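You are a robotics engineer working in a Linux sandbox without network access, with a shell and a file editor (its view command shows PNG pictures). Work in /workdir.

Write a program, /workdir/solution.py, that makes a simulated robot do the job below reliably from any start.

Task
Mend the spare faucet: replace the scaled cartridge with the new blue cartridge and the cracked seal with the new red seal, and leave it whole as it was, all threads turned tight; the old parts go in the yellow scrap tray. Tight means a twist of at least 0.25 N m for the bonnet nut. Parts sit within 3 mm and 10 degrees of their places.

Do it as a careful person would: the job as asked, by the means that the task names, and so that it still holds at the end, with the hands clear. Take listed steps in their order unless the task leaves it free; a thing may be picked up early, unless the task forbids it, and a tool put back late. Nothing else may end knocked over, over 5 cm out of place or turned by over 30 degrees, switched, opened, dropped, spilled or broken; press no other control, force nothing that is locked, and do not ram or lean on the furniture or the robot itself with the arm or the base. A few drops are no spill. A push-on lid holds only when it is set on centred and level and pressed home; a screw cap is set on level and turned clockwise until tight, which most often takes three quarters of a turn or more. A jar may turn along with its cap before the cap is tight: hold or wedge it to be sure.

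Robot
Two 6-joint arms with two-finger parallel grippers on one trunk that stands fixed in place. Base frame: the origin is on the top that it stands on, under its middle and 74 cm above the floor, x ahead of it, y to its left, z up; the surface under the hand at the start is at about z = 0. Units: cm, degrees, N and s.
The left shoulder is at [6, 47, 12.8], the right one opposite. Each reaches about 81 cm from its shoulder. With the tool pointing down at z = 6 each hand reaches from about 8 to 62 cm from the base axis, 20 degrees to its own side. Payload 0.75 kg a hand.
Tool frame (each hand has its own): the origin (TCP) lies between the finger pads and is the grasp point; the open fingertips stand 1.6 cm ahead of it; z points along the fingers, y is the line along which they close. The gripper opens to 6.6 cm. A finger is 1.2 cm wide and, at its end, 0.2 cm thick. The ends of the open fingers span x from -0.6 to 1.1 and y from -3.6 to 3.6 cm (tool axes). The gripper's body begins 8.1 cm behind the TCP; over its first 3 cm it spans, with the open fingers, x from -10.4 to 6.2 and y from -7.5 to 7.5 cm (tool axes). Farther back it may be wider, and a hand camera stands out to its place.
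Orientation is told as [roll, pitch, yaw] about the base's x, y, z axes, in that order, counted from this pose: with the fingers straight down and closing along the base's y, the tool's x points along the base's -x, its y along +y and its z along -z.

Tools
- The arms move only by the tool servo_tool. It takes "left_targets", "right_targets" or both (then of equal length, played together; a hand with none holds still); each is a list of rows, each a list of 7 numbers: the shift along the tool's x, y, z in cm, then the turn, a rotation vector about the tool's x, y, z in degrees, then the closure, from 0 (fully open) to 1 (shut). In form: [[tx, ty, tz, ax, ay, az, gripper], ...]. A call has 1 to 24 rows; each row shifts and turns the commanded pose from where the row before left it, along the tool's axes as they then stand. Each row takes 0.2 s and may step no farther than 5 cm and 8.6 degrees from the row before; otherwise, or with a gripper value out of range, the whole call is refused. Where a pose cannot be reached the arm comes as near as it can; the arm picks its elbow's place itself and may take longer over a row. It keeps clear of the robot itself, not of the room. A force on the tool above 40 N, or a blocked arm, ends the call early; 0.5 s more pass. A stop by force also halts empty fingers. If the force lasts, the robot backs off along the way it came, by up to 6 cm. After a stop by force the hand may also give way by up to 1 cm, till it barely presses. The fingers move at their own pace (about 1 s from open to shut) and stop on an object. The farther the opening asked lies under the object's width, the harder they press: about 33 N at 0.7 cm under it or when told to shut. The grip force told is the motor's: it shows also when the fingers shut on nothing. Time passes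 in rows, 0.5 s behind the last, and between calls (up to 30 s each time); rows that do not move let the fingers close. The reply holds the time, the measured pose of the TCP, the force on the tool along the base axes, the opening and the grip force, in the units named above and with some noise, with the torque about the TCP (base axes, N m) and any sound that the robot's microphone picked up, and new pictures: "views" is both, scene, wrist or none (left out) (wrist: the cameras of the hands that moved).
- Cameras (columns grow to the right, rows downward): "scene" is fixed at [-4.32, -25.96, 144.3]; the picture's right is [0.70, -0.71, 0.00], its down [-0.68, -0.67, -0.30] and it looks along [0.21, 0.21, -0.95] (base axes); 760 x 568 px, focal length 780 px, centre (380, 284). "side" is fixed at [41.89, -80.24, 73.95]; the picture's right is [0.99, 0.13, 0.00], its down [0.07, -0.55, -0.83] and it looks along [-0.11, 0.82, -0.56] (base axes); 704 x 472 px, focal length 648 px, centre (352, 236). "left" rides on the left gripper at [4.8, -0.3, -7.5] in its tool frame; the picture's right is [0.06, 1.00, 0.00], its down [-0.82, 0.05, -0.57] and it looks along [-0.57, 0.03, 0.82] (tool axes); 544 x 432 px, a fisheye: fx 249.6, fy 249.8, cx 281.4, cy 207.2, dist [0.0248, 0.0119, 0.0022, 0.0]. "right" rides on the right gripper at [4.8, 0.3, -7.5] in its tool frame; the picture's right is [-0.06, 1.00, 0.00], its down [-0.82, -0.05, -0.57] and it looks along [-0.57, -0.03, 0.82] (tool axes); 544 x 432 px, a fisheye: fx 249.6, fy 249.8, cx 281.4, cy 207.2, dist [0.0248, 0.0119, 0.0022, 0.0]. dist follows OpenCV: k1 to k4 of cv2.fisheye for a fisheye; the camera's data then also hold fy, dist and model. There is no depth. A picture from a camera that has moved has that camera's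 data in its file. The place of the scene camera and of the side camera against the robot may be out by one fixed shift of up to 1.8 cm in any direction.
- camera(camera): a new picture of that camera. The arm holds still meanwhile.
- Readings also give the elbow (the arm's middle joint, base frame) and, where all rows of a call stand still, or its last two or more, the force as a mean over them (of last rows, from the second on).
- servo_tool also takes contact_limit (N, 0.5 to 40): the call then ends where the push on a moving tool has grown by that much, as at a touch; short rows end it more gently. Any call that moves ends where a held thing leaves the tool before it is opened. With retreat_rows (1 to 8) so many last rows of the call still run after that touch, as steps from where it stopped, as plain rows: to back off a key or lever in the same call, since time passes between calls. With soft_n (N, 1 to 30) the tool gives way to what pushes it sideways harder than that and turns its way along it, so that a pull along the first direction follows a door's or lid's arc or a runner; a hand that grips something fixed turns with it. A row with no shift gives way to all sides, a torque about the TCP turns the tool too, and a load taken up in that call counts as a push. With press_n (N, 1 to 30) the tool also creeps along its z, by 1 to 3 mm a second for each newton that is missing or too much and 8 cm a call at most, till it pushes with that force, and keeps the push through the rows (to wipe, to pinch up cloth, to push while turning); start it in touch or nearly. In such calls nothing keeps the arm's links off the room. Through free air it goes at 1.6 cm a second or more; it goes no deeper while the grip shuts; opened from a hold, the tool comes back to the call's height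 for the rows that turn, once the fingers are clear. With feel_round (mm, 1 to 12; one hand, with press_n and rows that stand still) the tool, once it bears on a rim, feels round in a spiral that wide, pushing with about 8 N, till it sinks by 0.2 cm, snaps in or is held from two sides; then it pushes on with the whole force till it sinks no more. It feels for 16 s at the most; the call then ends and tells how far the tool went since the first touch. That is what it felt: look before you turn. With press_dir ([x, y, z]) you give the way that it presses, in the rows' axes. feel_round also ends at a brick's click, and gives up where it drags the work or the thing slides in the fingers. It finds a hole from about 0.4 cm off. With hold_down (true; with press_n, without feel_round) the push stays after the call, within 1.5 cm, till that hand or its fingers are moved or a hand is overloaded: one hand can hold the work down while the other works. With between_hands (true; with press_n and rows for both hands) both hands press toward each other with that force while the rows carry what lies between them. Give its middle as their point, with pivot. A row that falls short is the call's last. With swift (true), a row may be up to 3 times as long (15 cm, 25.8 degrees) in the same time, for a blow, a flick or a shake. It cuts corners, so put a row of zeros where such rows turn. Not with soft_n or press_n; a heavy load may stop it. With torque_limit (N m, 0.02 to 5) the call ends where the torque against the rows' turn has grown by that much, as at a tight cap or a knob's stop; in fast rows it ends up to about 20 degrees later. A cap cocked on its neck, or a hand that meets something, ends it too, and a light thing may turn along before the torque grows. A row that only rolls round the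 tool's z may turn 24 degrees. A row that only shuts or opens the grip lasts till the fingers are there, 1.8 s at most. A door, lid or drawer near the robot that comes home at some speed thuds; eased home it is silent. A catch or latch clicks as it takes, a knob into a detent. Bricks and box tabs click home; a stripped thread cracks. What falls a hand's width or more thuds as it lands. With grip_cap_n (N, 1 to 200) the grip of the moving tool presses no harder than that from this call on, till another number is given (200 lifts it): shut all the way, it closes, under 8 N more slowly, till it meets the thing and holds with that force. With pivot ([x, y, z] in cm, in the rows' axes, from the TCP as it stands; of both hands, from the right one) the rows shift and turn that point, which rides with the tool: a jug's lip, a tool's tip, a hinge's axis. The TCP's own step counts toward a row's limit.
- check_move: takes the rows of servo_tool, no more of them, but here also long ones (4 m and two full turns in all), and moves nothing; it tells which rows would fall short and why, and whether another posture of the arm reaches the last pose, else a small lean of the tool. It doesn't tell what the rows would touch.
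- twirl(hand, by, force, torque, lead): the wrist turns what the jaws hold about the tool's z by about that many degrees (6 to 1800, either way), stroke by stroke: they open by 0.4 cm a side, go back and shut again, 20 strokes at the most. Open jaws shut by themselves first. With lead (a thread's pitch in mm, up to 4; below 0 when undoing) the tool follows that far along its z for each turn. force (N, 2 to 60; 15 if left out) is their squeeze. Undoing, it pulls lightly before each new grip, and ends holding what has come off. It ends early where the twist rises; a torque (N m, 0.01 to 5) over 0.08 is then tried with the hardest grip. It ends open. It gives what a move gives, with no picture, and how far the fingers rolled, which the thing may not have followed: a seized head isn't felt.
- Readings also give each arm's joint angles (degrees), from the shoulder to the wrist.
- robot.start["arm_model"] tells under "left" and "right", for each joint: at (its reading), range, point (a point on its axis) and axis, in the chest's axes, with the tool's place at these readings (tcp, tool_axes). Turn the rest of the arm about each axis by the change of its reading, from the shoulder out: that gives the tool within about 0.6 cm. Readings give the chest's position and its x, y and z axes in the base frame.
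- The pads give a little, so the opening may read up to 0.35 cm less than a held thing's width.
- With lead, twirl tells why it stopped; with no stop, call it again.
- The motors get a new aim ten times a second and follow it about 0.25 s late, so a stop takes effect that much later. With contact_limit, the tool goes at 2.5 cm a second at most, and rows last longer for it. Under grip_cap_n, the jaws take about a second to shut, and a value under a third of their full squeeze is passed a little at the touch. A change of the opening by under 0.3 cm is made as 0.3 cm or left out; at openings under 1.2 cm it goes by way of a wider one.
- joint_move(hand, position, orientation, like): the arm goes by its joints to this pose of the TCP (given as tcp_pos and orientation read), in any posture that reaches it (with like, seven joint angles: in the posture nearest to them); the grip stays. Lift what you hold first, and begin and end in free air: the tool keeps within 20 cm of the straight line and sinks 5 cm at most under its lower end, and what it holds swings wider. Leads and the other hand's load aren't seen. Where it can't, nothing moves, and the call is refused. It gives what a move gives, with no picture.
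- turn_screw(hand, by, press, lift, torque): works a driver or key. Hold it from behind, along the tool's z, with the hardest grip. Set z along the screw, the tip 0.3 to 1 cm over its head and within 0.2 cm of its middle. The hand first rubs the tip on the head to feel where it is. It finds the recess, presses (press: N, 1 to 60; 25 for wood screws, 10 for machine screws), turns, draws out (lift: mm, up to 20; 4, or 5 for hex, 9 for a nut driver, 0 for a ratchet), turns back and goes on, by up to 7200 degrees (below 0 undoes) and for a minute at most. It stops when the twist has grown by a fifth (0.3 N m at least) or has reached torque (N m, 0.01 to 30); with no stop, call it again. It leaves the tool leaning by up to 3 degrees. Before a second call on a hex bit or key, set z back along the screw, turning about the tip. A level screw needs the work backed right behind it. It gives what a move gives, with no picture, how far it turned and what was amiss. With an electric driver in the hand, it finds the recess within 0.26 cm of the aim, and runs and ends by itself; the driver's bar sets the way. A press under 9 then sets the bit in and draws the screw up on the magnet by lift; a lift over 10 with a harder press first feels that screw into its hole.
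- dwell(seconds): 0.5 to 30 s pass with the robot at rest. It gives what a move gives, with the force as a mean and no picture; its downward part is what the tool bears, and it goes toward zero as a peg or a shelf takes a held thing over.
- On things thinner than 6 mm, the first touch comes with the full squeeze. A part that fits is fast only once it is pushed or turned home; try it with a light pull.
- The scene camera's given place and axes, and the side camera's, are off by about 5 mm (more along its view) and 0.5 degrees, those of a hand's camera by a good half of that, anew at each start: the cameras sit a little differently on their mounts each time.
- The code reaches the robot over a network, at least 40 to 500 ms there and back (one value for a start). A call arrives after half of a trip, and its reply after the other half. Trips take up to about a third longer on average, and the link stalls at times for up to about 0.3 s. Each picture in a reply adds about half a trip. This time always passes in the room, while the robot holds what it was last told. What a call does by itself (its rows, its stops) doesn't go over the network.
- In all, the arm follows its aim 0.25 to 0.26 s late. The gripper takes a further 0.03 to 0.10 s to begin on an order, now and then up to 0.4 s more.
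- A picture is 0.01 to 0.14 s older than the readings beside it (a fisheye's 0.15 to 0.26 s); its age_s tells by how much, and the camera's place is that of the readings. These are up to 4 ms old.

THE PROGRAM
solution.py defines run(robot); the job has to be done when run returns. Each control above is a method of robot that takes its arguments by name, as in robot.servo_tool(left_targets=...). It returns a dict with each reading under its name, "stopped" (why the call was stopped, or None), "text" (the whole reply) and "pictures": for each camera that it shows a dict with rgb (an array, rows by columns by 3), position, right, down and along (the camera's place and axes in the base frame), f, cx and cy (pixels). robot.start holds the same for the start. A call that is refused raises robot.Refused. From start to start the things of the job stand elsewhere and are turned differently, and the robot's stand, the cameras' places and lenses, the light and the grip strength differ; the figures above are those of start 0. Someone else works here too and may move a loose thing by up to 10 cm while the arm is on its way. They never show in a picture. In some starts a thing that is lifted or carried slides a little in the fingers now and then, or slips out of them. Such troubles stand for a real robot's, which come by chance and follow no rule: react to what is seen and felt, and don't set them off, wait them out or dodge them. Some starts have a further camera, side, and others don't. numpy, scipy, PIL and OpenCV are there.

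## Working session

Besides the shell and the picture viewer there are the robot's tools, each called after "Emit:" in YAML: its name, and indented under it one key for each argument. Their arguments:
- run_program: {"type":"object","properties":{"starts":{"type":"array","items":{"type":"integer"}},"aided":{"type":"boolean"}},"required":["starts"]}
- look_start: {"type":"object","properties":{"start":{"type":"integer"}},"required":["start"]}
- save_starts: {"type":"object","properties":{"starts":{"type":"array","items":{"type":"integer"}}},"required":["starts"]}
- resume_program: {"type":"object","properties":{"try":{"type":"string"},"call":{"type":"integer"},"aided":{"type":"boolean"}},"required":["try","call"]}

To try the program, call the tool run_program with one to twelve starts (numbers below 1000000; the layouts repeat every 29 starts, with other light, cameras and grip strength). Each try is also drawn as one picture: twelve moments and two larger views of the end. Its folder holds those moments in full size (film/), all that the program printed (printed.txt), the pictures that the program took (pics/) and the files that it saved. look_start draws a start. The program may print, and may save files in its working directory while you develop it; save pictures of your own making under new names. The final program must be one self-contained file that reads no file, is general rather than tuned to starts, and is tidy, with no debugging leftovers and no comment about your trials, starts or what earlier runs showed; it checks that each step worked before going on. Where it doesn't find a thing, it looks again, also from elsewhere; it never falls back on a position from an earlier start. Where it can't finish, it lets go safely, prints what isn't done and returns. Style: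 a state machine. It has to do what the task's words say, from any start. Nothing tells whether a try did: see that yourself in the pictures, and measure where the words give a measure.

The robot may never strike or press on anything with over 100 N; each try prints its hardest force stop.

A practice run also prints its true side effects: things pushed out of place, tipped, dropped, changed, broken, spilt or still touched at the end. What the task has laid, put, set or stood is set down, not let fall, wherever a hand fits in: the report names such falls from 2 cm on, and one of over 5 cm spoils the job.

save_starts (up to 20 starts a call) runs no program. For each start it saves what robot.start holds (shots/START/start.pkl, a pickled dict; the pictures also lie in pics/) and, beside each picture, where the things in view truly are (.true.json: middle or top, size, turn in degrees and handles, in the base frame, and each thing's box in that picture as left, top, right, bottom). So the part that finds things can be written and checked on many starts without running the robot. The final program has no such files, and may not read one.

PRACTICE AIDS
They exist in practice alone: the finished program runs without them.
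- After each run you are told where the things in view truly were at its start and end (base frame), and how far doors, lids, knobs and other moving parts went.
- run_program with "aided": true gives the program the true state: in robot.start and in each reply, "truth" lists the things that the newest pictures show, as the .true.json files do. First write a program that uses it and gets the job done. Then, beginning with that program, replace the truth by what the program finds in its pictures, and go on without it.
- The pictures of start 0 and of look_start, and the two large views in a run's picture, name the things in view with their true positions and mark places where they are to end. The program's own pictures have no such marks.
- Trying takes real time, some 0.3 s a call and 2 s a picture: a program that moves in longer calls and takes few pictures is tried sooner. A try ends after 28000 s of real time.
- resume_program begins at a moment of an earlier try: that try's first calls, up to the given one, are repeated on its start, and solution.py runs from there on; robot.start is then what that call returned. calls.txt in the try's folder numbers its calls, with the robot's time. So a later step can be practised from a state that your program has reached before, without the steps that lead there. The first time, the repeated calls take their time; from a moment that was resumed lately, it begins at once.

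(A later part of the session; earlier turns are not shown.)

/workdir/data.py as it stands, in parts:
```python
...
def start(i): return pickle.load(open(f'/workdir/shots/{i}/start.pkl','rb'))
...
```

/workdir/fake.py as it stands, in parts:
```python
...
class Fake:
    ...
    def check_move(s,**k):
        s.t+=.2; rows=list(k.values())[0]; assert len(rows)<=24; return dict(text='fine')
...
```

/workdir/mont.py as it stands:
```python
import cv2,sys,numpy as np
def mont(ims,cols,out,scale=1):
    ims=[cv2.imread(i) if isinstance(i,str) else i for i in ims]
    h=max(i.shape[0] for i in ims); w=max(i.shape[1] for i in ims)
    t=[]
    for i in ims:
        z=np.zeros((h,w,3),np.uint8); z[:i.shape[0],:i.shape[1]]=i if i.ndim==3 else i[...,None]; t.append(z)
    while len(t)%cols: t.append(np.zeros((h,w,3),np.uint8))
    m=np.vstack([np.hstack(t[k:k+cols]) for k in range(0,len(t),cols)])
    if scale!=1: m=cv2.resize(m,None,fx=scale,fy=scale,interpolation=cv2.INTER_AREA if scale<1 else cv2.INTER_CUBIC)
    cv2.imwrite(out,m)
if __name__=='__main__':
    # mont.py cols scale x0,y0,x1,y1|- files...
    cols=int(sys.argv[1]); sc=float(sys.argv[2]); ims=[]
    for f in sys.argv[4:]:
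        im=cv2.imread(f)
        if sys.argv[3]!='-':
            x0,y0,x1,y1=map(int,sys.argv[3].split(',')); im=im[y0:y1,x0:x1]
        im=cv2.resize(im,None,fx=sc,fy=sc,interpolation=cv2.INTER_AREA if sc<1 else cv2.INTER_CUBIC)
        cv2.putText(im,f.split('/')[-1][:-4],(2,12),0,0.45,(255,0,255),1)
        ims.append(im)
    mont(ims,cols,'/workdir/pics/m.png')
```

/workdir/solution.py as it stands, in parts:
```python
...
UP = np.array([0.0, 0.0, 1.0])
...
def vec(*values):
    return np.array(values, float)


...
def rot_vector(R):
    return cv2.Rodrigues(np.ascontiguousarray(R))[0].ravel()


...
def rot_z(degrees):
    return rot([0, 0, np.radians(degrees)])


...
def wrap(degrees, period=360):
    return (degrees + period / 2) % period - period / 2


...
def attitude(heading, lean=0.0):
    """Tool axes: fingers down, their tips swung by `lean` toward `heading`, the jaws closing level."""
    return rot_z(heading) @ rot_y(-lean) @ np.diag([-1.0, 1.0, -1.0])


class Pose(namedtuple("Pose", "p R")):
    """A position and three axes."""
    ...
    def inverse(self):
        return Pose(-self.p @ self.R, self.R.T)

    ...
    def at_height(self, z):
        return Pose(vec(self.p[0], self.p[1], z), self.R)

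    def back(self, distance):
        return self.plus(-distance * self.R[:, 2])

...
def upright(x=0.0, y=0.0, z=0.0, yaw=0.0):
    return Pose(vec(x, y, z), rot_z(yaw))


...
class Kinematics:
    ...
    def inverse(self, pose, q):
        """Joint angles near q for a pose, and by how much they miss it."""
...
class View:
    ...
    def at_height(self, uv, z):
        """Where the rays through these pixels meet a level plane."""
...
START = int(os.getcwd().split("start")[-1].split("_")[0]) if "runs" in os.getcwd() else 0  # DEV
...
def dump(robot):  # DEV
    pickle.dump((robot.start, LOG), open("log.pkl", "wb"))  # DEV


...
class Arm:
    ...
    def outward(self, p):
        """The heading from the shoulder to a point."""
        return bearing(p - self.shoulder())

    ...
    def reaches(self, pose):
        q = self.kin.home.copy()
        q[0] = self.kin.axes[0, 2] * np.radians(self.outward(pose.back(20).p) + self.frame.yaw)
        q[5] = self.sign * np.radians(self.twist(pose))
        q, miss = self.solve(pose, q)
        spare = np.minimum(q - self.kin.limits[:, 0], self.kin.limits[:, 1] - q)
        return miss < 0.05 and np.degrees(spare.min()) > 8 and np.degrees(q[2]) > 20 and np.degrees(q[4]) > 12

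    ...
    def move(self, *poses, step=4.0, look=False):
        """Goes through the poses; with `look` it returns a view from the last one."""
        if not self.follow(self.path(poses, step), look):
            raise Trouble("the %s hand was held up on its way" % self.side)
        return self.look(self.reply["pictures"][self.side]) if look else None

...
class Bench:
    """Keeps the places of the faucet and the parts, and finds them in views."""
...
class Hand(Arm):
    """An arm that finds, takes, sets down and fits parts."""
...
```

```bash
cd /workdir && for s in 3 23 6 17 26 20 4 8 0 15 9 2; do echo "--- $s"; grep -E "^(######|TROUBLE)" runs/008_start$s/dbg.txt | awk '{ if ($1=="######") printf "%s(%s)@%s%s ", $2,$3,$5,$6; else {printf "\n   !! %s\n", $0} }'; echo; done | cut -c1-400
```

```text
--- 3
survey(1)@0#0 lever_off(1)@5.6#3 dome_off(1)@29.0#17 undo_nut(1)@55.8#32 nut_off(1)@138.3#65 scrap_seal(1)@164.6#80 
   !! TROUBLE scrap_seal the tray is not where it was
scrap_seal(2)@205.6#107 scrap_cartridge(1)@220.2#117 ready_cartridge(1)@246.9#132 fit_cartridge(1)@262.0#140 fit_seal(1)@301.2#165 
   !! TROUBLE fit_seal the right hand was held up on its way
fit_seal(2)@311.2#171 nut_on(1)@354.7#195 tighten_nut(1)@396.1#220 dome_on(1)@512.9#265 lever_on(1)@569.3#302 check(1)@620.8#329 
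--- 23
survey(1)@0#0 lever_off(1)@3.5#2 dome_off(1)@28.6#18 undo_nut(1)@51.5#31 nut_off(1)@126.8#63 scrap_seal(1)@150.6#78 scrap_cartridge(1)@206.6#116 ready_cartridge(1)@233.5#133 fit_cartridge(1)@246.4#139 fit_seal(1)@279.8#162 
   !! TROUBLE fit_seal the right hand was held up on its way
fit_seal(2)@326.1#193 nut_on(1)@355.6#213 tighten_nut(1)@393.8#241 dome_on(1)@521.2#293 lever_on(1)@575.8#334 check(1)@652.6#390 
--- 6
survey(1)@0#0 lever_off(1)@2.6#2 dome_off(1)@23.2#18 undo_nut(1)@44.5#32 nut_off(1)@115.9#67 scrap_seal(1)@138.7#85 scrap_cartridge(1)@167.1#109 ready_cartridge(1)@189.7#125 fit_cartridge(1)@197.3#131 fit_seal(1)@232.7#164 nut_on(1)@276.0#204 tighten_nut(1)@315.9#235 dome_on(1)@415.4#287 lever_on(1)@464.5#331 check(1)@514.8#371 
--- 17
survey(1)@0#0 lever_off(1)@5.0#3 dome_off(1)@25.7#17 undo_nut(1)@47.2#30 nut_off(1)@121.6#65 scrap_seal(1)@143.8#81 scrap_cartridge(1)@173.8#106 ready_cartridge(1)@196.9#123 fit_cartridge(1)@204.3#129 fit_seal(1)@241.5#151 
   !! TROUBLE fit_seal the new seal is not where it was
fit_seal(2)@247.7#156 nut_on(1)@276.2#178 tighten_nut(1)@317.8#206 dome_on(1)@407.8#245 lever_on(1)@467.9#296 
   !! TROUBLE lever_on the left hand was held up
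lever_on(2)@531.2#350 check(1)@543.6#361 
--- 26
survey(1)@0#0 lever_off(1)@5.6#3 dome_off(1)@30.0#18 undo_nut(1)@57.3#35 nut_off(1)@134.2#67 scrap_seal(1)@162.7#86 
   !! TROUBLE scrap_seal the cracked seal slipped from the hand
scrap_seal(2)@213.6#124 
   !! TROUBLE scrap_seal the cracked seal is not seen in the tray
scrap_seal(3)@216.7#126 scrap_cartridge(1)@255.3#154 
   !! TROUBLE scrap_cartridge the tray is not where it was
scrap_cartridge(2)@273.4#165 
   !! TROUBLE scrap_cartridge the tray is not where it was
scrap_cartridge(3)@277.9#169 ready_cartridge(1)@290.7#179 fit_cartridge(1)@301.3#187 fit_seal(1)@343.1#218 nut_on(1)@388.0#252 tighten_nut(1)@451.7#288 dome_on(1)@580.3#347 lever_on(1)@629.2#379 check(1)@681.0#415 
--- 20
survey(1)@0#0 lever_off(1)@4.9#3 dome_off(1)@25.9#17 undo_nut(1)@47.2#30 nut_off(1)@118.7#62 scrap_seal(1)@143.1#80 scrap_cartridge(1)@168.8#100 ready_cartridge(1)@192.7#117 fit_cartridge(1)@201.9#123 fit_seal(1)@230.8#143 nut_on(1)@274.7#177 tighten_nut(1)@307.2#200 dome_on(1)@423.9#256 lever_on(1)@469.8#293 
   !! TROUBLE lever_on the left hand was held up
lever_on(2)@534.4#349 
   !! TROUBLE lever_on the left hand was held up
lever_on(3)@550.8#363 check(1)@586.0#394 
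--- 4
survey(1)@0#0 lever_off(1)@5.4#3 dome_off(1)@28.3#19 undo_nut(1)@52.9#35 nut_off(1)@128.8#68 scrap_seal(1)@153.5#84 scrap_cartridge(1)@182.8#105 ready_cartridge(1)@206.9#120 
   !! TROUBLE ready_cartridge the right hand cannot get at the new cartridge
ready_cartridge(2)@212.3#125 
   !! TROUBLE ready_cartridge the right hand cannot get at the new cartridge
ready_cartridge(3)@212.3#127 
   !! TROUBLE ready_cartridge the right hand cannot get at the new cartridge
ready_cartridge(4)@212.3#129 
   !! TROUBLE ready_cartridge the right hand cannot get at the new cartridge
ready_cartridge(5)@212.3#131 
   !! TROUBLE ready_cartridge the right hand cannot get at the new cartridge
ready_cartridge(6)@212.3#133 
   !! TROUBLE ready_cartridge the right hand cannot get at the new cartridge
ready_cartridge(7)@212.3#135 
   !! TROUBLE ready_cartridge the right hand cannot get at the new cartridge

--- 8
survey(1)@0#0 lever_off(1)@5.1#3 dome_off(1)@27.6#20 undo_nut(1)@49.5#34 nut_off(1)@123.5#72 undo_nut(2)@135.2#82 nut_off(2)@163.2#97 scrap_seal(1)@186.6#116 scrap_cartridge(1)@212.8#137 ready_cartridge(1)@236.1#154 
   !! TROUBLE ready_cartridge the right hand cannot get at the new cartridge
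ready_cartridge(2)@241.1#159 
   !! TROUBLE ready_cartridge the right hand cannot get at the new cartridge
ready_cartridge(3)@241.1#161 
   !! TROUBLE ready_cartridge the right hand cannot get at the new cartridge
ready_cartridge(4)@241.1#163 
   !! TROUBLE ready_cartridge the right hand cannot get at the new cartridge
ready_cartridge(5)@241.1#165 
   !! TROUBLE ready_cartridge the right hand cannot get at the new cartridge
ready_cartridge(6)@241.1#167 
   !! TROUBLE ready_cartridge the right hand cannot get at the new cartridge
ready_cartridge(7)@241.1#169 
   !! TROUBLE ready_cartridge the right hand cannot get at the new cartridge

--- 0
survey(1)@0#0 lever_off(1)@3.0#2 dome_off(1)@32.2#20 undo_nut(1)@61.9#38 nut_off(1)@146.9#74 scrap_seal(1)@175.4#92 scrap_cartridge(1)@240.8#137 ready_cartridge(1)@270.6#155 fit_cartridge(1)@280.6#161 
   !! TROUBLE fit_cartridge the right hand was held up on its way
fit_cartridge(2)@286.9#163 
   !! TROUBLE fit_cartridge the right hand cannot get at the new cartridge
fit_cartridge(3)@286.9#164 
   !! TROUBLE fit_cartridge the right hand cannot get at the new cartridge
fit_cartridge(4)@286.9#165 
   !! TROUBLE fit_cartridge the right hand cannot get at the new cartridge
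fit_cartridge(5)@286.9#166 
   !! TROUBLE fit_cartridge the right hand cannot get at the new cartridge
fit_cartridge(6)@286.9#167 
   !! TROUBLE fit_cartridge the right hand cannot get at the new cartridge
fit_cartridge(7)@286.9#168 
   !! TROUBLE fit_cartridge the right hand cannot get at the new cartridge

--- 15
survey(1)@0#0 lever_off(1)@2.6#2 dome_off(1)@24.1#18 undo_nut(1)@46.8#33 nut_off(1)@120.2#68 scrap_seal(1)@143.9#86 scrap_cartridge(1)@185.8#121 ready_cartridge(1)@211.9#140 ready_cartridge(2)@248.1#162 fit_cartridge(1)@255.7#166 fit_seal(1)@285.1#188 nut_on(1)@317.7#213 tighten_nut(1)@354.3#240 dome_on(1)@443.9#278 lever_on(1)@486.8#311 
   !! TROUBLE lever_on the left hand cannot get at the lever
lever_on(2)@486.8#311 
   !! TROUBLE lever_on the left hand cannot get at the lever
lever_on(3)@486.8#311 
   !! TROUBLE lever_on the left hand cannot get at the lever
lever_on(4)@486.8#311 
   !! TROUBLE lever_on the left hand cannot get at the lever
lever_on(5)@486.8#311 
   !! TROUBLE lever_on the left hand cannot get at the lever
lever_on(6)@486.8#311 
   !! TROUBLE lever_on the left hand cannot get at the lever
lever_on(7)@486.8#311 
   !! TROUBLE lever_on the left hand cannot get at the lever

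--- 9
survey(1)@0#0 lever_off(1)@5.6#3 dome_off(1)@29.7#16 undo_nut(1)@55.4#29 nut_off(1)@145.5#66 
   !! TROUBLE nut_off the bonnet nut slipped from the hand
nut_off(2)@162.3#75 scrap_seal(1)@188.3#86 
   !! TROUBLE scrap_seal the cracked seal slipped from the hand
scrap_seal(2)@204.8#96 
   !! TROUBLE scrap_seal the left hand cannot get at the cracked seal
scrap_seal(3)@256.1#125 
   !! TROUBLE scrap_seal the left hand cannot get at the cracked seal
scrap_seal(4)@256.1#125 
   !! TROUBLE scrap_seal the left hand cannot get at the cracked seal
scrap_seal(5)@256.1#125 
   !! TROUBLE scrap_seal the left hand cannot get at the cracked seal
scrap_seal(6)@256.1#125 
   !! TROUBLE scrap_seal the left hand cannot get at the cracked seal
scrap_seal(7)@256.1#125 
   !! TROUBLE scrap_seal the left hand cannot get at the cracked seal

--- 2
survey(1)@0#0 lever_off(1)@5.4#3 dome_off(1)@28.6#21 undo_nut(1)@51.3#36 nut_off(1)@125.5#73 scrap_seal(1)@150.0#92 
   !! TROUBLE scrap_seal the cracked seal slipped from the hand
scrap_seal(2)@166.1#103 
   !! TROUBLE scrap_seal the cracked seal is not seen in the tray
scrap_seal(3)@168.7#105 
   !! TROUBLE scrap_seal the left hand was held up
scrap_seal(4)@221.4#150 
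   !! TROUBLE scrap_seal the left hand was held up
scrap_seal(5)@230.5#156 
   !! TROUBLE scrap_seal the left hand was held up
scrap_seal(6)@238.2#162 
   !! TROUBLE scrap_seal the left hand was held up
scrap_seal(7)@244.7#168 
   !! TROUBLE scrap_seal the left hand was held up
```

```bash
cd /workdir && ls runs/008_start6 runs/008_start6/film; cat runs/008_start6/printed.txt; head -c 1500 runs/008_start6/calls.txt; grep -n -A60 "###### tighten_nut" runs/008_start6/dbg.txt | cut -c1-200 | head -70
```

```text
runs/008_start6:
calls.txt
dbg.txt
film
film.png
log.pkl
pics
printed.txt
solution.py

runs/008_start6/film:
00_0s.png
01_23s.png
02_48s.png
03_79s.png
04_103s.png
05_132s.png
06_167s.png
07_209s.png
08_258s.png
09_338s.png
10_424s.png
11_521s.png
The faucet is mended.
1 0.6 s check_move
2 2.6 s servo_tool
3 5.0 s servo_tool
4 6.5 s servo_tool
5 7.8 s servo_tool
6 8.6 s servo_tool
7 9.3 s servo_tool
8 10.3 s servo_tool
9 12.1 s servo_tool
10 12.4 s check_move
11 15.6 s servo_tool
12 16.9 s servo_tool
13 17.9 s servo_tool
14 18.8 s servo_tool
15 19.8 s servo_tool
16 20.6 s servo_tool
17 21.6 s servo_tool
18 23.2 s servo_tool
19 25.6 s servo_tool
20 27.1 s servo_tool
21 28.4 s servo_tool
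22 29.9 s servo_tool
23 33.1 s servo_tool
24 33.4 s check_move
25 36.4 s servo_tool
26 38.3 s servo_tool
27 39.2 s servo_tool
28 40.2 s servo_tool
29 41.0 s servo_tool
30 41.9 s servo_tool
31 42.9 s servo_tool
32 44.5 s servo_tool
33 47.5 s servo_tool
34 49.2 s servo_tool
35 51.6 s servo_tool
36 52.5 s servo_tool
37 53.2 s servo_tool
38 54.9 s servo_tool
39 58.3 s servo_tool
40 59.3 s servo_tool
41 63.1 s servo_tool
42 64.7 s servo_tool
43 68.1 s servo_tool
44 69.0 s servo_tool
45 72.8 s servo_tool
46 73.8 s servo_tool
47 74.5 s servo_tool
48 76.0 s servo_tool
49 79.4 s servo_tool
50 80.4 s servo_tool
51 84.2 s servo_tool
52 85.1 s servo_tool
53 85.8 s servo_tool
54 87.5 s servo_tool
55 90.9 s servo_tool
56 91.9 s servo_tool
57 95.7 s servo_tool
58 96.6 s servo_tool
59 98.3 s servo_tool
60 101.6 s servo_tool
61 102.6 s servo_tool
62 106.4 s servo_tool
63 108.0 s servo_tool
64 111.4 s servo_tool
65 112.4 s servo_tool
66 114.4 s servo_tool
67 115.9 s servo_tool
68 117.1 s servo_tool
69 118.6 s servo_tool
70 119.9 s servo_tool
71 120.7 s servo_tool
72 121.6 s se383:###### tighten_nut 1 t 315.9 #235
384-  marks left [120  63   0] change [0.01 0.02 0.01] [-0.   -0.1   0.04] surprise 0.0
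385-  faucet 0.55 [0.01 0.03] 0.1 shift [-0.04 -0.02 -0.09] T [0. 0.] 0
386-  marks left [57 64  0] change [ 0.06 -0.03  0.03] [ 0.17 -0.35  0.19] surprise 1.2
387-  faucet 0.43 [-0.03  0.11] 0.2 shift [-0.01 -0.05  0.05] T [0. 0.] 0
388-  gauge bonnet nut 0.61 [-0.   -0.   10.96] tilt 0.5 T [ 0.   0.  10.9] 2/0
389-  settle [-0.28  0.11  0.73] [-1.15 -0.11 -0.  ]
390-  settle [ 0.02 -0.05  0.64] [-1.   -0.59 -0.13]
391-== regripped t 325.3 #241 l [-0.04  0.1  12.65] h-245 l0 w 4.38 F [6.9, -10.6, 0.8] 0.0
392-  marks left [68 68  0] change [-0.01 -0.02  0.01] [ 0.01 -0.02 -0.04] surprise 0.0
393-  faucet 0.46 [-0.04  0.19] 0.3 shift [-0.02 -0.05 -0.03] T [0.  0.1] 0
394-  gauge bonnet nut 0.60 [ 0.   -0.01 10.83] tilt 0.5 T [ 0.   0.1 10.8] 29/0
395-  settle [ 0.07 -0.04 -0.09] [0.24 0.12 0.  ]
396-== regripped t 339.4 #246 l [-0.06  0.23 12.67] h-244 l0 w 4.3 F [2.9, -3.4, -0.3] 0.0
397-  marks left [70 68  0] change [ 0.01 -0.   -0.  ] [ 0.03 -0.    0.  ] surprise 0.0
398-  faucet 0.49 [-0.06  0.22] 0.3 shift [-0.01 -0.05  0.02] T [0.  0.1] 0
399-  gauge bonnet nut 0.58 [ 0.   -0.01 10.66] tilt 0.5 T [ 0.   0.1 10.6] 58/0
400-  settle [ 0.11 -0.07 -0.11] [ 0.14  0.01 -0.  ]
401-  settle [-0.05  0.   -0.15] [0.31 0.48 0.01]
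402-== regripped t 354.5 #252 l [-0.02  0.14 12.76] h-245 l0 w 4.3 F [4.0, -7.3, 1.8] -0.01
403-  marks left [70 65  0] change [-0.01  0.   -0.01] [ 0.07 -0.01 -0.06] surprise 0.0
404-  faucet 0.47 [-0.05  0.22] 0.4 shift [-0.02 -0.07  0.01] T [0.  0.1] 0
405-  gauge bonnet nut 0.65 [ 0.01 -0.02 10.53] tilt 0.5 T [ 0.   0.1 10.5] 88/0
406-  settle [ 0.01  0.03 -0.11] [0.28 0.71 0.  ]
407-== regripped t 369.0 #257 l [-0.04  0.2  12.74] h-245 l0 w 4.3 F [1.2, -2.6, 0.2] -0.01
408-  marks left [71 66  0] change [ 0.01 -0.   -0.  ] [-0.01 -0.    0.01] surprise 0.0
409-  faucet 0.47 [-0.07  0.23] 0.3 shift [-0.01 -0.06  0.05] T [0.  0.1] 0
410-  gauge bonnet nut 0.67 [ 0.   -0.02 10.39] tilt 0.6 T [ 0.   0.1 10.4] 118/0
411-  settle [-0.06  0.04 -0.17] [0.44 0.86 0.  ]
412-== regripped t 383.1 #262 l [ 0.01  0.07 12.81] h-245 l1 w 4.3 F [-3.6, 5.3, -1.3] 0.0
413-   TEXT #263 ['stopped in row 24 (left hand): the torque grew by the amount asked; the commanded pose is now the measured one']
414-== stop t 388.5 #263 l [-0.03  0.27 12.74] h-110 l0 w 4.3 F [-0.5, 2.6, 0.9] -0.38
415-  marks left [68 57  0] change [-0.11 -0.04  0.01] [-0.11  0.21  0.2 ] surprise 0.9
416-  faucet 0.48 [-0.06  0.11] 0.3 shift [-0.07 -0.03 -0.02] T [0.  0.1] 0
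417-  gauge bonnet nut 0.55 [-0.04 -0.01 10.31] tilt 0.3 T [ 0.   0.1 10.3] -109/0
418-  settle [ 0.09 -0.16 -0.16] [ 0.38  0.24 -0.  ]
419-  settle [-0.03 -0.03  0.49] [-0.51 -0.25 -0.58]
420-== regripped t 394.4 #268 l [-0.09  0.   12.28] h-49 l0 w 4.3 F [-2.0, 4.1, -6.1] -0.02
421-   TEXT #269 ['stopped in row 4 (left hand): the torque grew by the amount asked; the commanded pose is now the measured one']
422-== tight t 395.8 #269 l [-0.09  0.   12.28] h-50 l0 w 4.3 F [-0.4, 1.5, 0.0] -0.01
423-  marks left [65 55  0] change [-0.   -0.01  0.01] [-0.07  0.02 -0.02] surprise 0.0
424-  faucet 0.50 [-0.06  0.08] 0.4 shift [-0.06 -0.02  0.  ] T [0.  0.1] 0
425-  gauge bonnet nut 0.59 [-0.03 -0.   10.31] tilt 0.2 T [ 0.   0.1 10.3] -109/0
426-  settle [0.01 0.09 0.31] [-0.28 -0.5   0.  ]
427-  settle [-0.07 -0.15  0.65] [-0.78 -0.14 -0.58]
428-== regripped t 401.3 #274 l [-0.24  0.15 12.24] h-49 l0 w 4.28 F [2.9, -4.7, -2.3] -0.01
429-== torque 0 roll 0.0 t 402.4 #275 l [-0.23  0.15 12.25] h-49 l0 w 4.28 F [-1.2, 1.3, -6.2] 0.33
430-== torque 1 roll -1.4 t 403.6 #276 l [-0.25  0.17 12.26] h-51 l0 w 4.3 F [-1.0, 0.7, -4.6] 0.54
431-== torque 2 roll -3.0 t 404.8 #277 l [-0.25  0.17 12.26] h-52 l0 w 4.3 F [1.5, -5.1, -0.5] 0.69
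432-== torque 3 roll -5.6 t 406.0 #278 l [-0.25  0.17 12.27] h-55 l0 w 4.33 F [2.1, -5.6, -0.1] 0.7
433-== torque 4 roll -7.9 t 407.1 #279 l [-0.25  0.18 12.28] h-57 l0 w 4.35 F [1.7, -5.8, 0.7] 0.65
434-== torque 5 roll -10.6 t 408.3 #280 l [-0.25  0.22 12.29] h-60 l0 w 4.38 F [0.1, -0.8, -0.5] 0.67
435-== torque 6 roll -13.3 t 409.5 #281 l [-0.29  0.29 12.3 ] h-63 l0 w 4.4 F [-3.5, 3.1, -1.4] 0.66
436-== torque 7 roll -17.9 t 410.7 #282 l [-0.29  0.46 12.3 ] h-67 l1 w 4.33 F [-3.9, 7.3, -1.2] 0.32
437-== torque 8 roll -20.3 t 411.9 #283 l [-0.31  0.53 12.3 ] h-69 l1 w 4.3 F [-3.0, 7.0, -0.7] 0.28
438-  marks left [76 43  0] change [0.01 0.01 0.01] [ 0.06  0.02 -0.04] surprise 0.0
439-  faucet 0.56 [-0.07  0.08] 0.2 shift [-0.05 -0.03  0.  ] T [0.  0.1] 0
440-###### dome_on 1 t 415.4 #287
441-  check [-7.49 25.3   4.27] every row is in reach
442-  chose 20 of 24 room 2.6 twist 3
443-  marks left [85 30 27] change [-0.14  0.02  0.03] [-0.    0.03 -0.26] surprise 0.7
```

```bash
cd /workdir && cat > lg.py <<'EOF'
"""loader for the new log format"""
import pickle, numpy as np, sys
np.set_printoptions(precision=2, suppress=True, linewidth=220)
def load(run):
    return pickle.load(open(f"/workdir/runs/{run}/log.pkl","rb"))
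def section(log, name, nth=1):
    out, on, k = [], False, 0
    for e in log:
        if e[0]=="note" and e[1].startswith("state "):
            on = False
            if e[1]=="state "+name:
                k += 1; on = (k==nth or nth==0)
        if on: out.append(e)
    return out
EOF
python3 - <<'EOF'
from lg import *
for run in ["008_start6","008_start26"]:
    st, log = load(run)
    for e in section(log,"tighten_nut"):
        if e[0]=="call":
            _,side,rows,opt,r,pose=e
            rows=np.array(rows)
            if abs(rows[:,5].sum())>2 :
                print(r["t"], len(rows), "cmd %.1f"%rows[:,5].sum(), "q6",r[side+"_joint angles"][6], "T",r[side+"_ft_torque"], "w",r[side+"_width"], r[side+"_grip_force"], opt, (r["stopped"] or "")[:30])
        elif e[0]=="note": print("  ",e[1])
EOF
```

```text
   state tighten_nut
321.9 10 cmd -171.5 q6 164.5 T [0.21, 0.12, -0.01] w 5.8 0.0 {'views': 'wrist'} 
   regripped
330.7 24 cmd 239.5 q6 -74.6 T [0.45, 0.26, 0.05] w 4.3 31.0 {'torque_limit': 0.3} 
333.0 9 cmd 89.8 q6 -164.5 T [0.46, -0.1, 0.03] w 4.3 30.9 {'torque_limit': 0.3} 
337.8 16 cmd -330.2 q6 164.7 T [-0.15, -0.18, 0.0] w 5.8 0.0 {'views': 'wrist'} 
   regripped
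344.8 24 cmd 233.0 q6 -67.4 T [-0.06, 0.06, 0.01] w 4.3 32.1 {'torque_limit': 0.3} 
347.4 10 cmd 97.1 q6 -164.4 T [0.27, 0.24, 0.1] w 4.3 32.3 {'torque_limit': 0.3} 
352.1 16 cmd -329.7 q6 164.4 T [-0.2, -0.08, -0.02] w 5.8 0.0 {'views': 'wrist'} 
   regripped
359.9 24 cmd 239.6 q6 -74.3 T [0.31, 0.55, 0.09] w 4.3 32.8 {'torque_limit': 0.3} 
362.3 9 cmd 89.8 q6 -164.0 T [0.14, 0.37, 0.09] w 4.3 32.7 {'torque_limit': 0.3} 
367.2 16 cmd -329.6 q6 164.5 T [0.11, 0.04, -0.03] w 5.8 0.1 {'views': 'wrist'} 
   regripped
374.4 24 cmd 239.8 q6 -74.4 T [0.22, 0.44, 0.09] w 4.3 32.5 {'torque_limit': 0.3} 
376.8 9 cmd 89.9 q6 -164.3 T [-0.3, 0.01, 0.01] w 4.3 33.2 {'torque_limit': 0.3} 
381.5 16 cmd -329.6 q6 164.8 T [0.0, 0.11, -0.02] w 5.8 0.1 {'views': 'wrist'} 
   regripped
388.5 24 cmd 239.8 q6 -60.1 T [0.09, 0.07, -0.38] w 4.3 33.2 {'torque_limit': 0.3} stopped in row 24 (left hand):
   stop
391.1 5 cmd -57.7 q6 -0.2 T [0.11, 0.08, 0.02] w 5.8 0.0 {'views': 'wrist'} 
   regripped
395.8 11 cmd 15.7 q6 -0.4 T [0.08, -0.08, -0.01] w 4.3 32.9 {'torque_limit': 0.33} stopped in row 4 (left hand): 
   tight
   regripped
402.4 3 cmd 2.5 q6 0.0 T [0.0, -0.11, 0.33] w 4.28 32.8 {} 
   torque 0 roll 0.0
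403.6 3 cmd 2.5 q6 -1.5 T [-0.06, -0.19, 0.54] w 4.3 33.3 {} 
   torque 1 roll -1.4
404.8 3 cmd 2.5 q6 -3.1 T [0.13, 0.1, 0.69] w 4.3 33.1 {} 
   torque 2 roll -3.0
406.0 3 cmd 2.5 q6 -5.7 T [0.09, 0.12, 0.7] w 4.33 32.5 {} 
   torque 3 roll -5.6
407.1 3 cmd 2.5 q6 -8.0 T [0.14, 0.2, 0.65] w 4.35 33.3 {} 
   torque 4 roll -7.9
408.3 3 cmd 2.5 q6 -10.6 T [-0.06, 0.1, 0.67] w 4.38 32.8 {} 
   torque 5 roll -10.6
409.5 3 cmd 2.5 q6 -13.4 T [-0.2, 0.06, 0.66] w 4.4 33.4 {} 
   torque 6 roll -13.3
410.7 3 cmd 2.5 q6 -17.9 T [-0.11, 0.07, 0.32] w 4.33 32.9 {} 
   torque 7 roll -17.9
411.9 3 cmd 2.5 q6 -20.3 T [-0.04, 0.1, 0.28] w 4.3 33.3 {} 
   torque 8 roll -20.3
413.8 1 cmd -22.1 q6 -0.4 T [0.14, 0.25, 0.05] w 5.8 0.1 {} 
415.4 5 cmd 6.2 q6 -6.7 T [0.14, 0.14, 0.04] w 5.8 0.1 {} 
   state tighten_nut
458.0 9 cmd -165.1 q6 164.9 T [-0.21, 0.02, -0.07] w 5.78 0.0 {'views': 'wrist'} 
   regripped
467.4 24 cmd 239.8 q6 -74.4 T [0.01, 0.18, 0.08] w 4.42 33.3 {'torque_limit': 0.3} 
470.0 9 cmd 89.9 q6 -164.1 T [0.04, 0.19, 0.07] w 4.42 33.3 {'torque_limit': 0.3} 
475.2 16 cmd -329.8 q6 164.8 T [-0.05, 0.04, -0.05] w 5.82 0.0 {'views': 'wrist'} 
   regripped
484.7 24 cmd 239.7 q6 -74.7 T [0.07, -0.02, 0.02] w 4.41 33.1 {'torque_limit': 0.3} 
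487.2 9 cmd 89.9 q6 -164.5 T [-0.24, -0.05, 0.05] w 4.41 33.0 {'torque_limit': 0.3} 
492.4 16 cmd -330.0 q6 164.6 T [0.16, 0.18, 0.0] w 5.8 0.1 {'views': 'wrist'} 
   regripped
500.1 24 cmd 239.9 q6 -74.2 T [-0.04, 0.0, 0.09] w 4.41 32.9 {'torque_limit': 0.3} 
502.7 9 cmd 90.0 q6 -164.3 T [0.1, 0.08, 0.06] w 4.41 32.6 {'torque_limit': 0.3} 
507.9 16 cmd -329.8 q6 164.7 T [0.15, 0.14, -0.02] w 5.8 0.0 {'views': 'wrist'} 
   regripped
515.6 24 cmd 239.8 q6 -74.4 T [0.11, 0.14, 0.07] w 4.39 32.9 {'torque_limit': 0.3} 
518.2 9 cmd 89.9 q6 -164.1 T [-0.3, -0.13, -0.01] w 4.39 32.8 {'torque_limit': 0.3} 
523.4 16 cmd -329.7 q6 164.9 T [-0.09, 0.08, 0.0] w 5.79 0.1 {'views': 'wrist'} 
   regripped
533.5 24 cmd 239.8 q6 -72.5 T [0.35, 0.04, 0.0] w 4.29 29.8 {'torque_limit': 0.3} stopped in row 24 (left hand):
   stop
536.7 6 cmd -72.6 q6 0.0 T [-0.14, -0.16, -0.03] w 5.79 0.0 {'views': 'wrist'} 
   regripped
543.6 11 cmd 16.2 q6 -13.4 T [0.28, 0.24, 0.4] w 4.29 28.2 {'torque_limit': 0.33} 
   not tight
547.6 10 cmd -180.7 q6 164.8 T [-0.13, -0.16, 0.02] w 5.79 0.1 {'views': 'wrist'} 
   regripped
550.9 24 cmd 239.8 q6 158.9 T [0.05, 0.1, -0.48] w 4.3 33.2 {'torque_limit': 0.3} stopped in row 3 (left hand): 
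   stop
554.7 9 cmd 162.2 q6 0.2 T [-0.04, -0.11, 0.01] w 5.78 0.1 {'views': 'wrist'} 
   regripped
558.3 12 cmd 16.5 q6 -0.6 T [0.13, 0.38, -0.03] w 4.38 33.2 {'torque_limit': 0.33} stopped in row 4 (left hand): 
   tight
   regripped
564.6 3 cmd 2.5 q6 0.1 T [-0.32, 0.16, 0.36] w 4.37 33.0 {} 
   torque 0 roll 0.0
565.9 3 cmd 2.5 q6 -1.0 T [-0.18, 0.01, 0.6] w 4.37 32.9 {} 
   torque 1 roll -1.0
567.3 3 cmd 2.5 q6 -3.5 T [0.23, 0.2, 0.62] w 4.39 32.8 {} 
   torque 2 roll -3.6
568.7 3 cmd 2.5 q6 -5.5 T [0.03, -0.04, 0.69] w 4.39 32.8 {} 
   torque 3 roll -5.6
570.1 3 cmd 2.5 q6 -10.3 T [-0.01, 0.0, 0.37] w 4.35 32.0 {} 
   torque 4 roll -10.3
571.5 3 cmd 2.5 q6 -12.5 T [0.03, -0.05, 0.41] w 4.32 31.1 {} 
   torque 5 roll -12.5
573.0 3 cmd 2.5 q6 -14.6 T [0.29, -0.06, 0.43] w 4.29 30.1 {} 
   torque 6 roll -14.6
574.4 3 cmd 2.5 q6 -16.7 T [0.4, 0.17, 0.49] w 4.28 29.9 {} 
   torque 7 roll -16.7
575.8 3 cmd 2.5 q6 -18.5 T [-0.07, -0.09, 0.58] w 4.26 29.4 {} 
   torque 8 roll -18.6
578.4 1 cmd -22.3 q6 -0.5 T [0.25, 0.05, -0.01] w 5.76 0.0 {} 
```

```bash
cd /workdir && for s in 4 8; do echo "--- $s"; awk '/###### ready_cartridge 1/,/###### ready_cartridge 3/' runs/008_start$s/dbg.txt | cut -c1-420; done; echo --- 0; awk '/###### ready_cartridge 1/,/###### fit_cartridge 4/' runs/008_start0/dbg.txt | cut -c1-520
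```

```text
--- 4
###### ready_cartridge 1 t 206.9 #120
== find new cartridge t 2.9 #121 r [-11.08 -47.08  25.98] h0 l0 w 6.6 F [4.1, 0.8, 4.4] -0.03
  check [-16.45 -25.78  18.25] every row is in reach
  chose 0 of 45 room 9.9 twist 0
  mount right [ 4.66  0.45 -7.2 ] 0.92 6.6
  marks right [171  33  90] change [-0.18 -0.15  0.04] [ 0.23 -0.23 -0.01] surprise 0.4
  SEARCH new cartridge 3 False 0.13 [-13.83 -20.06  -0.09] 6 0.13 [-14.24 -19.95  -0.03] 49 T [-16.75 -23.02  -0.8 ] 174/90
  SEARCH new cartridge 3 True 0.69 [-13.39 -23.64   1.36] -187 0.69 [-13.4  -23.72   1.51] -187 T [-16.75 -23.02  -0.8 ] 174/90
  check [-19.05 -22.97   1.83] right hand would fall short: row 2, 3, 4 (row 2: the arm would meet the robot's body; short by 5.6 cm and 58.0 degrees; no clear posture reaches the last pose from here; it does with the tool turned by [6.0, 29.0, 1.0] degrees about the base axes)
  check [-18.56 -23.03   2.18] right hand would fall short: row 1, 2, 3, 4 (row 1: the arm would meet the robot's body; short by 1.7 cm and 12.0 degrees; no clear posture reaches the last pose from here; it does with the tool turned by [6.0, 29.0, 1.0] degrees about the base axes)
TROUBLE ready_cartridge the right hand cannot get at the new cartridge
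###### ready_cartridge 2 t 212.3 #125
  check [-19.05 -22.97   1.83] right hand would fall short: row 2, 3, 4 (row 2: the arm would meet the robot's body; short by 5.6 cm and 58.0 degrees; no clear posture reaches the last pose from here; it does with the tool turned by [6.0, 29.0, 1.0] degrees about the base axes)
  check [-18.56 -23.03   2.18] right hand would fall short: row 1, 2, 3, 4 (row 1: the arm would meet the robot's body; short by 1.7 cm and 12.0 degrees; no clear posture reaches the last pose from here; it does with the tool turned by [6.0, 29.0, 1.0] degrees about the base axes)
TROUBLE ready_cartridge the right hand cannot get at the new cartridge
###### ready_cartridge 3 t 212.3 #127
--- 8
###### ready_cartridge 1 t 236.1 #154
== find new cartridge t 2.9 #155 r [ -6.15 -43.06  25.98] h0 l0 w 6.6 F [4.6, 0.8, 3.1] -0.05
  check [-16.46 -21.53  18.25] every row is in reach
  chose 0 of 45 room 9.9 twist 0
  mount right [ 4.57  0.44 -7.5 ] 0.9 6.6
  marks right [154  21  79] change [-0.25 -0.4   0.  ] [ 0.47 -0.1  -0.04] surprise 1.2
  SEARCH new cartridge 3 False 0.17 [-13.79 -17.81   0.05] 44 0.15 [-14.04 -18.28  -0.22] 6 T [-17.95 -18.7   -0.6 ] 0/90
  SEARCH new cartridge 3 True 0.64 [-14.21 -18.79   1.28] -180 0.64 [-14.21 -18.79   1.31] -180 T [-17.95 -18.7   -0.6 ] 0/90
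  check [-19.91 -18.76   1.78] right hand would fall short: row 1, 2, 3, 4 (row 1: the arm would meet the robot's body; short by 4.1 cm and 40.0 degrees; no clear posture reaches the last pose from here)
  check [-19.42 -18.77   2.12] right hand would fall short: row 1, 2, 3, 4 (row 1: the arm would meet the robot's body; short by 4.7 cm and 33.0 degrees; no clear posture reaches the last pose from here)
TROUBLE ready_cartridge the right hand cannot get at the new cartridge
###### ready_cartridge 2 t 241.1 #159
  check [-19.91 -18.76   1.78] right hand would fall short: row 1, 2, 3, 4 (row 1: the arm would meet the robot's body; short by 4.1 cm and 40.0 degrees; no clear posture reaches the last pose from here)
  check [-19.42 -18.77   2.12] right hand would fall short: row 1, 2, 3, 4 (row 1: the arm would meet the robot's body; short by 4.7 cm and 33.0 degrees; no clear posture reaches the last pose from here)
TROUBLE ready_cartridge the right hand cannot get at the new cartridge
###### ready_cartridge 3 t 241.1 #161
--- 0
###### ready_cartridge 1 t 270.6 #155
== find new cartridge t 0.0 #156 r [ -4.08 -58.31  32.26] h0 l2 w 6.59 F [0.3, 0.6, -0.3] 0.0
  check [-11.06 -37.38  18.25] every row is in reach
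  chose 0 of 45 room 9.9 twist 0
  mount right [ 5.09  0.09 -7.56] 0.89 6.59
  marks right [128  36  39] change [-0.69  0.3   0.35] [ 0.14 -0.38  0.35] surprise 1.6
  SEARCH new cartridge 3 False 0.78 [ -9.36 -34.83  -0.01] 52 0.77 [ -9.38 -34.86   0.  ] 53 T [ -9.4  -34.49   0.  ] -132/0
  check [ -8.19 -35.86  10.61] every row is in reach
  chose 0 of 8 room 9.9 twist 111
  mount right [ 4.99  0.08 -7.26] 0.56 3.39
  marks right [12  0  0] change [-0.07 -0.01 -0.02] [-0.18  0.05  0.1 ] surprise 0.2
  loose new cartridge 0.72 [ -9.35 -34.84  -0.08] 50/1 moved [ 0.01 -0.01 -0.06] T [ -9.4  -34.49   0.  ] -132/0
  lug -0.11 0.42 yaw 50 T [ -9.4  -34.49   0.  ] -132/0
  check [ -9.57 -34.75   7.35] every row is in reach
  chose 0 of 1 room 8.4 twist 111
###### fit_cartridge 1 t 280.6 #161
  check [ -9.57 -34.75   7.35] every row is in reach
  chose 0 of 1 room 8.4 twist 111
   TEXT #163 ["right hand out of reach, approached as far as the arm can: row 22 (row 22: the arm would meet the robot's body; short by 0.2 cm and 4.0 degrees)"]
TROUBLE fit_cartridge the right hand was held up on its way
###### fit_cartridge 2 t 286.9 #163
  check [ -9.57 -34.75   7.35] right hand would fall short: row 1, 2 (row 1: the arm would meet the robot's body; short by 1.3 cm and 43.0 degrees; another posture of the arm reaches the last pose)
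TROUBLE fit_cartridge the right hand cannot get at the new cartridge
###### fit_cartridge 3 t 286.9 #164
  check [ -9.57 -34.75   7.35] right hand would fall short: row 1, 2 (row 1: the arm would meet the robot's body; short by 1.3 cm and 43.0 degrees; another posture of the arm reaches the last pose)
TROUBLE fit_cartridge the right hand cannot get at the new cartridge
###### fit_cartridge 4 t 286.9 #165
```

```bash
cd /workdir && python3 mont.py 2 1 - start0/pics/000_scene.png start0/pics/000_side.png && grep -h "would meet" runs/00[1-8]*/dbg.txt runs/00*/printed.txt 2>/dev/null | cut -c1-260 | sort | uniq -c | sort -rn | head -40
```

```text
      7   check [-19.91 -18.76   1.78] right hand would fall short: row 1, 2, 3, 4 (row 1: the arm would meet the robot's body; short by 4.1 cm and 40.0 degrees; no clear posture reaches the last pose from here)
      7   check [-19.42 -18.77   2.12] right hand would fall short: row 1, 2, 3, 4 (row 1: the arm would meet the robot's body; short by 4.7 cm and 33.0 degrees; no clear posture reaches the last pose from here)
      7   check [-19.05 -22.97   1.83] right hand would fall short: row 2, 3, 4 (row 2: the arm would meet the robot's body; short by 5.6 cm and 58.0 degrees; no clear posture reaches the last pose from here; it does with the tool turned by [6.0, 29.0, 1.0] degrees ab
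      7   check [-18.56 -23.03   2.18] right hand would fall short: row 1, 2, 3, 4 (row 1: the arm would meet the robot's body; short by 1.7 cm and 12.0 degrees; no clear posture reaches the last pose from here; it does with the tool turned by [6.0, 29.0, 1.0] degrees
      6   check [ -9.57 -34.75   7.35] right hand would fall short: row 1, 2 (row 1: the arm would meet the robot's body; short by 1.3 cm and 43.0 degrees; another posture of the arm reaches the last pose)
      2    TEXT ['left hand out of reach, approached as far as the arm can: row 1 (row 1: the arm would meet the other arm; short by 1.7 cm and 2.0 degrees)']
      2    TEXT ["left hand out of reach, approached as far as the arm can: row 1 (row 1: the arm would meet the robot's body; short by 3.9 cm and 1.0 degrees)"]
      1   check [-22.55 -23.87  18.25] right hand would fall short: row 1, 2 (row 1: the arm would meet the robot's body; short by 6.4 cm and 13.0 degrees; no clear posture reaches the last pose from here; it does with the tool turned by [-3.0, 30.0, 5.0] degrees abou
      1   check [-21.18 -24.44  18.25] right hand would fall short: row 2, 3 (row 2: the arm would meet the robot's body; short by 2.9 cm and 10.0 degrees; no clear posture reaches the last pose from here; it does with the tool turned by [-8.0, 12.0, 3.0] degrees abou
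      1   check [-14.79   3.74  23.67] left hand would fall short: row 1, 2 (row 1: the arm would meet the robot's body; short by 1.9 cm and 3.0 degrees; no clear posture reaches the last pose from here; it does with the tool turned by [-3.0, 14.0, -2.0] degrees about
      1    TEXT ['left hand out of reach, approached as far as the arm can: row 7 (row 7: the arm would meet the other arm; short by 1.2 cm and 1.0 degrees)']
      1    TEXT ['left hand out of reach, approached as far as the arm can: row 4 (row 4: the arm would meet the other arm; short by 0.5 cm and 0.0 degrees)', 'heard: pop']
      1    TEXT ['left hand out of reach, approached as far as the arm can: row 1 (row 1: the arm would meet the other arm; short by 1.6 cm and 2.0 degrees)']
      1    TEXT ['left hand out of reach, approached as far as the arm can: row 1 (row 1: the arm would meet the other arm; short by 1.3 cm and 1.0 degrees)']
      1    TEXT ["left hand out of reach, approached as far as the arm can: row 6 (row 6: the arm would meet the robot's body; short by 0.4 cm and 0.0 degrees)"]
      1    TEXT ["left hand out of reach, approached as far as the arm can: row 2 (row 2: the arm would meet the robot's body; short by 3.4 cm and 1.0 degrees)"]
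      1    TEXT ["left hand out of reach, approached as far as the arm can: row 1 (row 1: the arm would meet the robot's body; short by 1.7 cm and 1.0 degrees)", 'stops so far: 2, the hardest at 40 N']
      1    TEXT #163 ["right hand out of reach, approached as far as the arm can: row 22 (row 22: the arm would meet the robot's body; short by 0.2 cm and 4.0 degrees)"]
```

View /workdir/pics/m.png

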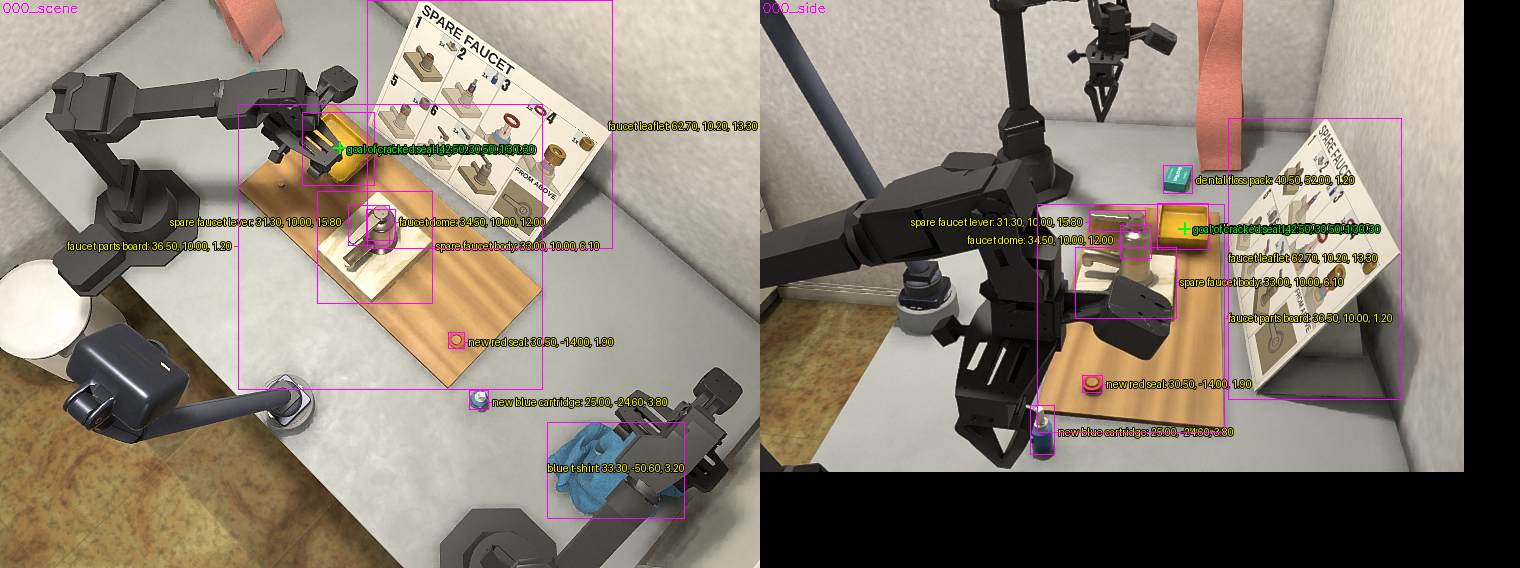

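```bash
cd /workdir && cat build.py && cat > exp4.py <<'EOF'
def run(robot):
    rs = np.random.RandomState(START)
    bench = Bench()
    hands = {s: Hand(robot, s, upright(), bench) for s in ("left", "right")}
    for h in hands.values():
        h.move(Pose(vec(26, 46 * h.sign, 30), attitude(0)))
    out = []
    t0 = time.time()
    while len(out) < 420:
        h = hands["right" if rs.rand() < 0.7 else "left"]
        b = h.sign * rs.uniform(-20, 100)
        z = rs.uniform(2, 26)
        d = rot_z(b) @ vec(1, 0, 0)
        p0, p1 = 40 * d + z * UP, 4 * d + z * UP
        R = attitude(h.outward(20 * d) + rs.uniform(-150, 150), rs.choice([0, rs.uniform(-40, 60), rs.uniform(0, 40)]))
        a, e = Pose(p0, R), Pose(p1, R)
        if not (h.reaches(a) and h.reaches(Pose((p0 + p1) / 2, R))):
            continue
        now = h.pose()
        swing = wrap(a.yaw - h.outward(a.back(20).p)) + h.outward(a.back(20).p) - now.yaw
        poses = [Pose(now.p + t * (a.at_height(max(z, 15)).p - now.p), attitude(now.yaw + t * swing)) for t in (0.33, 0.66)] + [a, e]
        rows, last = [], now
        for pose in poses:
            step = last.inverse() @ pose
            rows.append([float(v) for v in (*step.p, *np.degrees(rot_vector(step.R)), 0.0)])
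            last = pose
        try:
            text = robot.check_move(**{h.side + "_targets": rows})["text"]
        except robot.Refused as r:
            text = "REFUSED " + str(r)
        out.append((h.side, tuple(a), tuple(e), text))
    pickle.dump(({k: v for k, v in robot.start.items() if k != "pictures"}, out), open("probe.pkl", "wb"))
EOF
cp solution.py /tmp/solution_008.py; python3 build.py dev exp4.py && tail -5 solution.py
```

```text
import sys,glob,re
# build.py dev <extra file> | final
mode=sys.argv[1]; parts=[open(f).read() for f in sorted(glob.glob('/workdir/src/*.py'))]
if mode!='final':
    parts.insert(1,open('/workdir/dev_head.py').read())
    for f in sys.argv[2:]: parts.append('\n\n'+open(f).read())
src=''.join(parts)
if mode=='final': src=''.join(l for l in src.splitlines(True) if '# DEV' not in l)
compile(src,'solution.py','exec')
open('/workdir/solution.py' if mode!='lib' else '/workdir/lib.py','w').write(src)
            text = robot.check_move(**{h.side + "_targets": rows})["text"]
        except robot.Refused as r:
            text = "REFUSED " + str(r)
        out.append((h.side, tuple(a), tuple(e), text))
    pickle.dump(({k: v for k, v in robot.start.items() if k != "pictures"}, out), open("probe.pkl", "wb"))
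```

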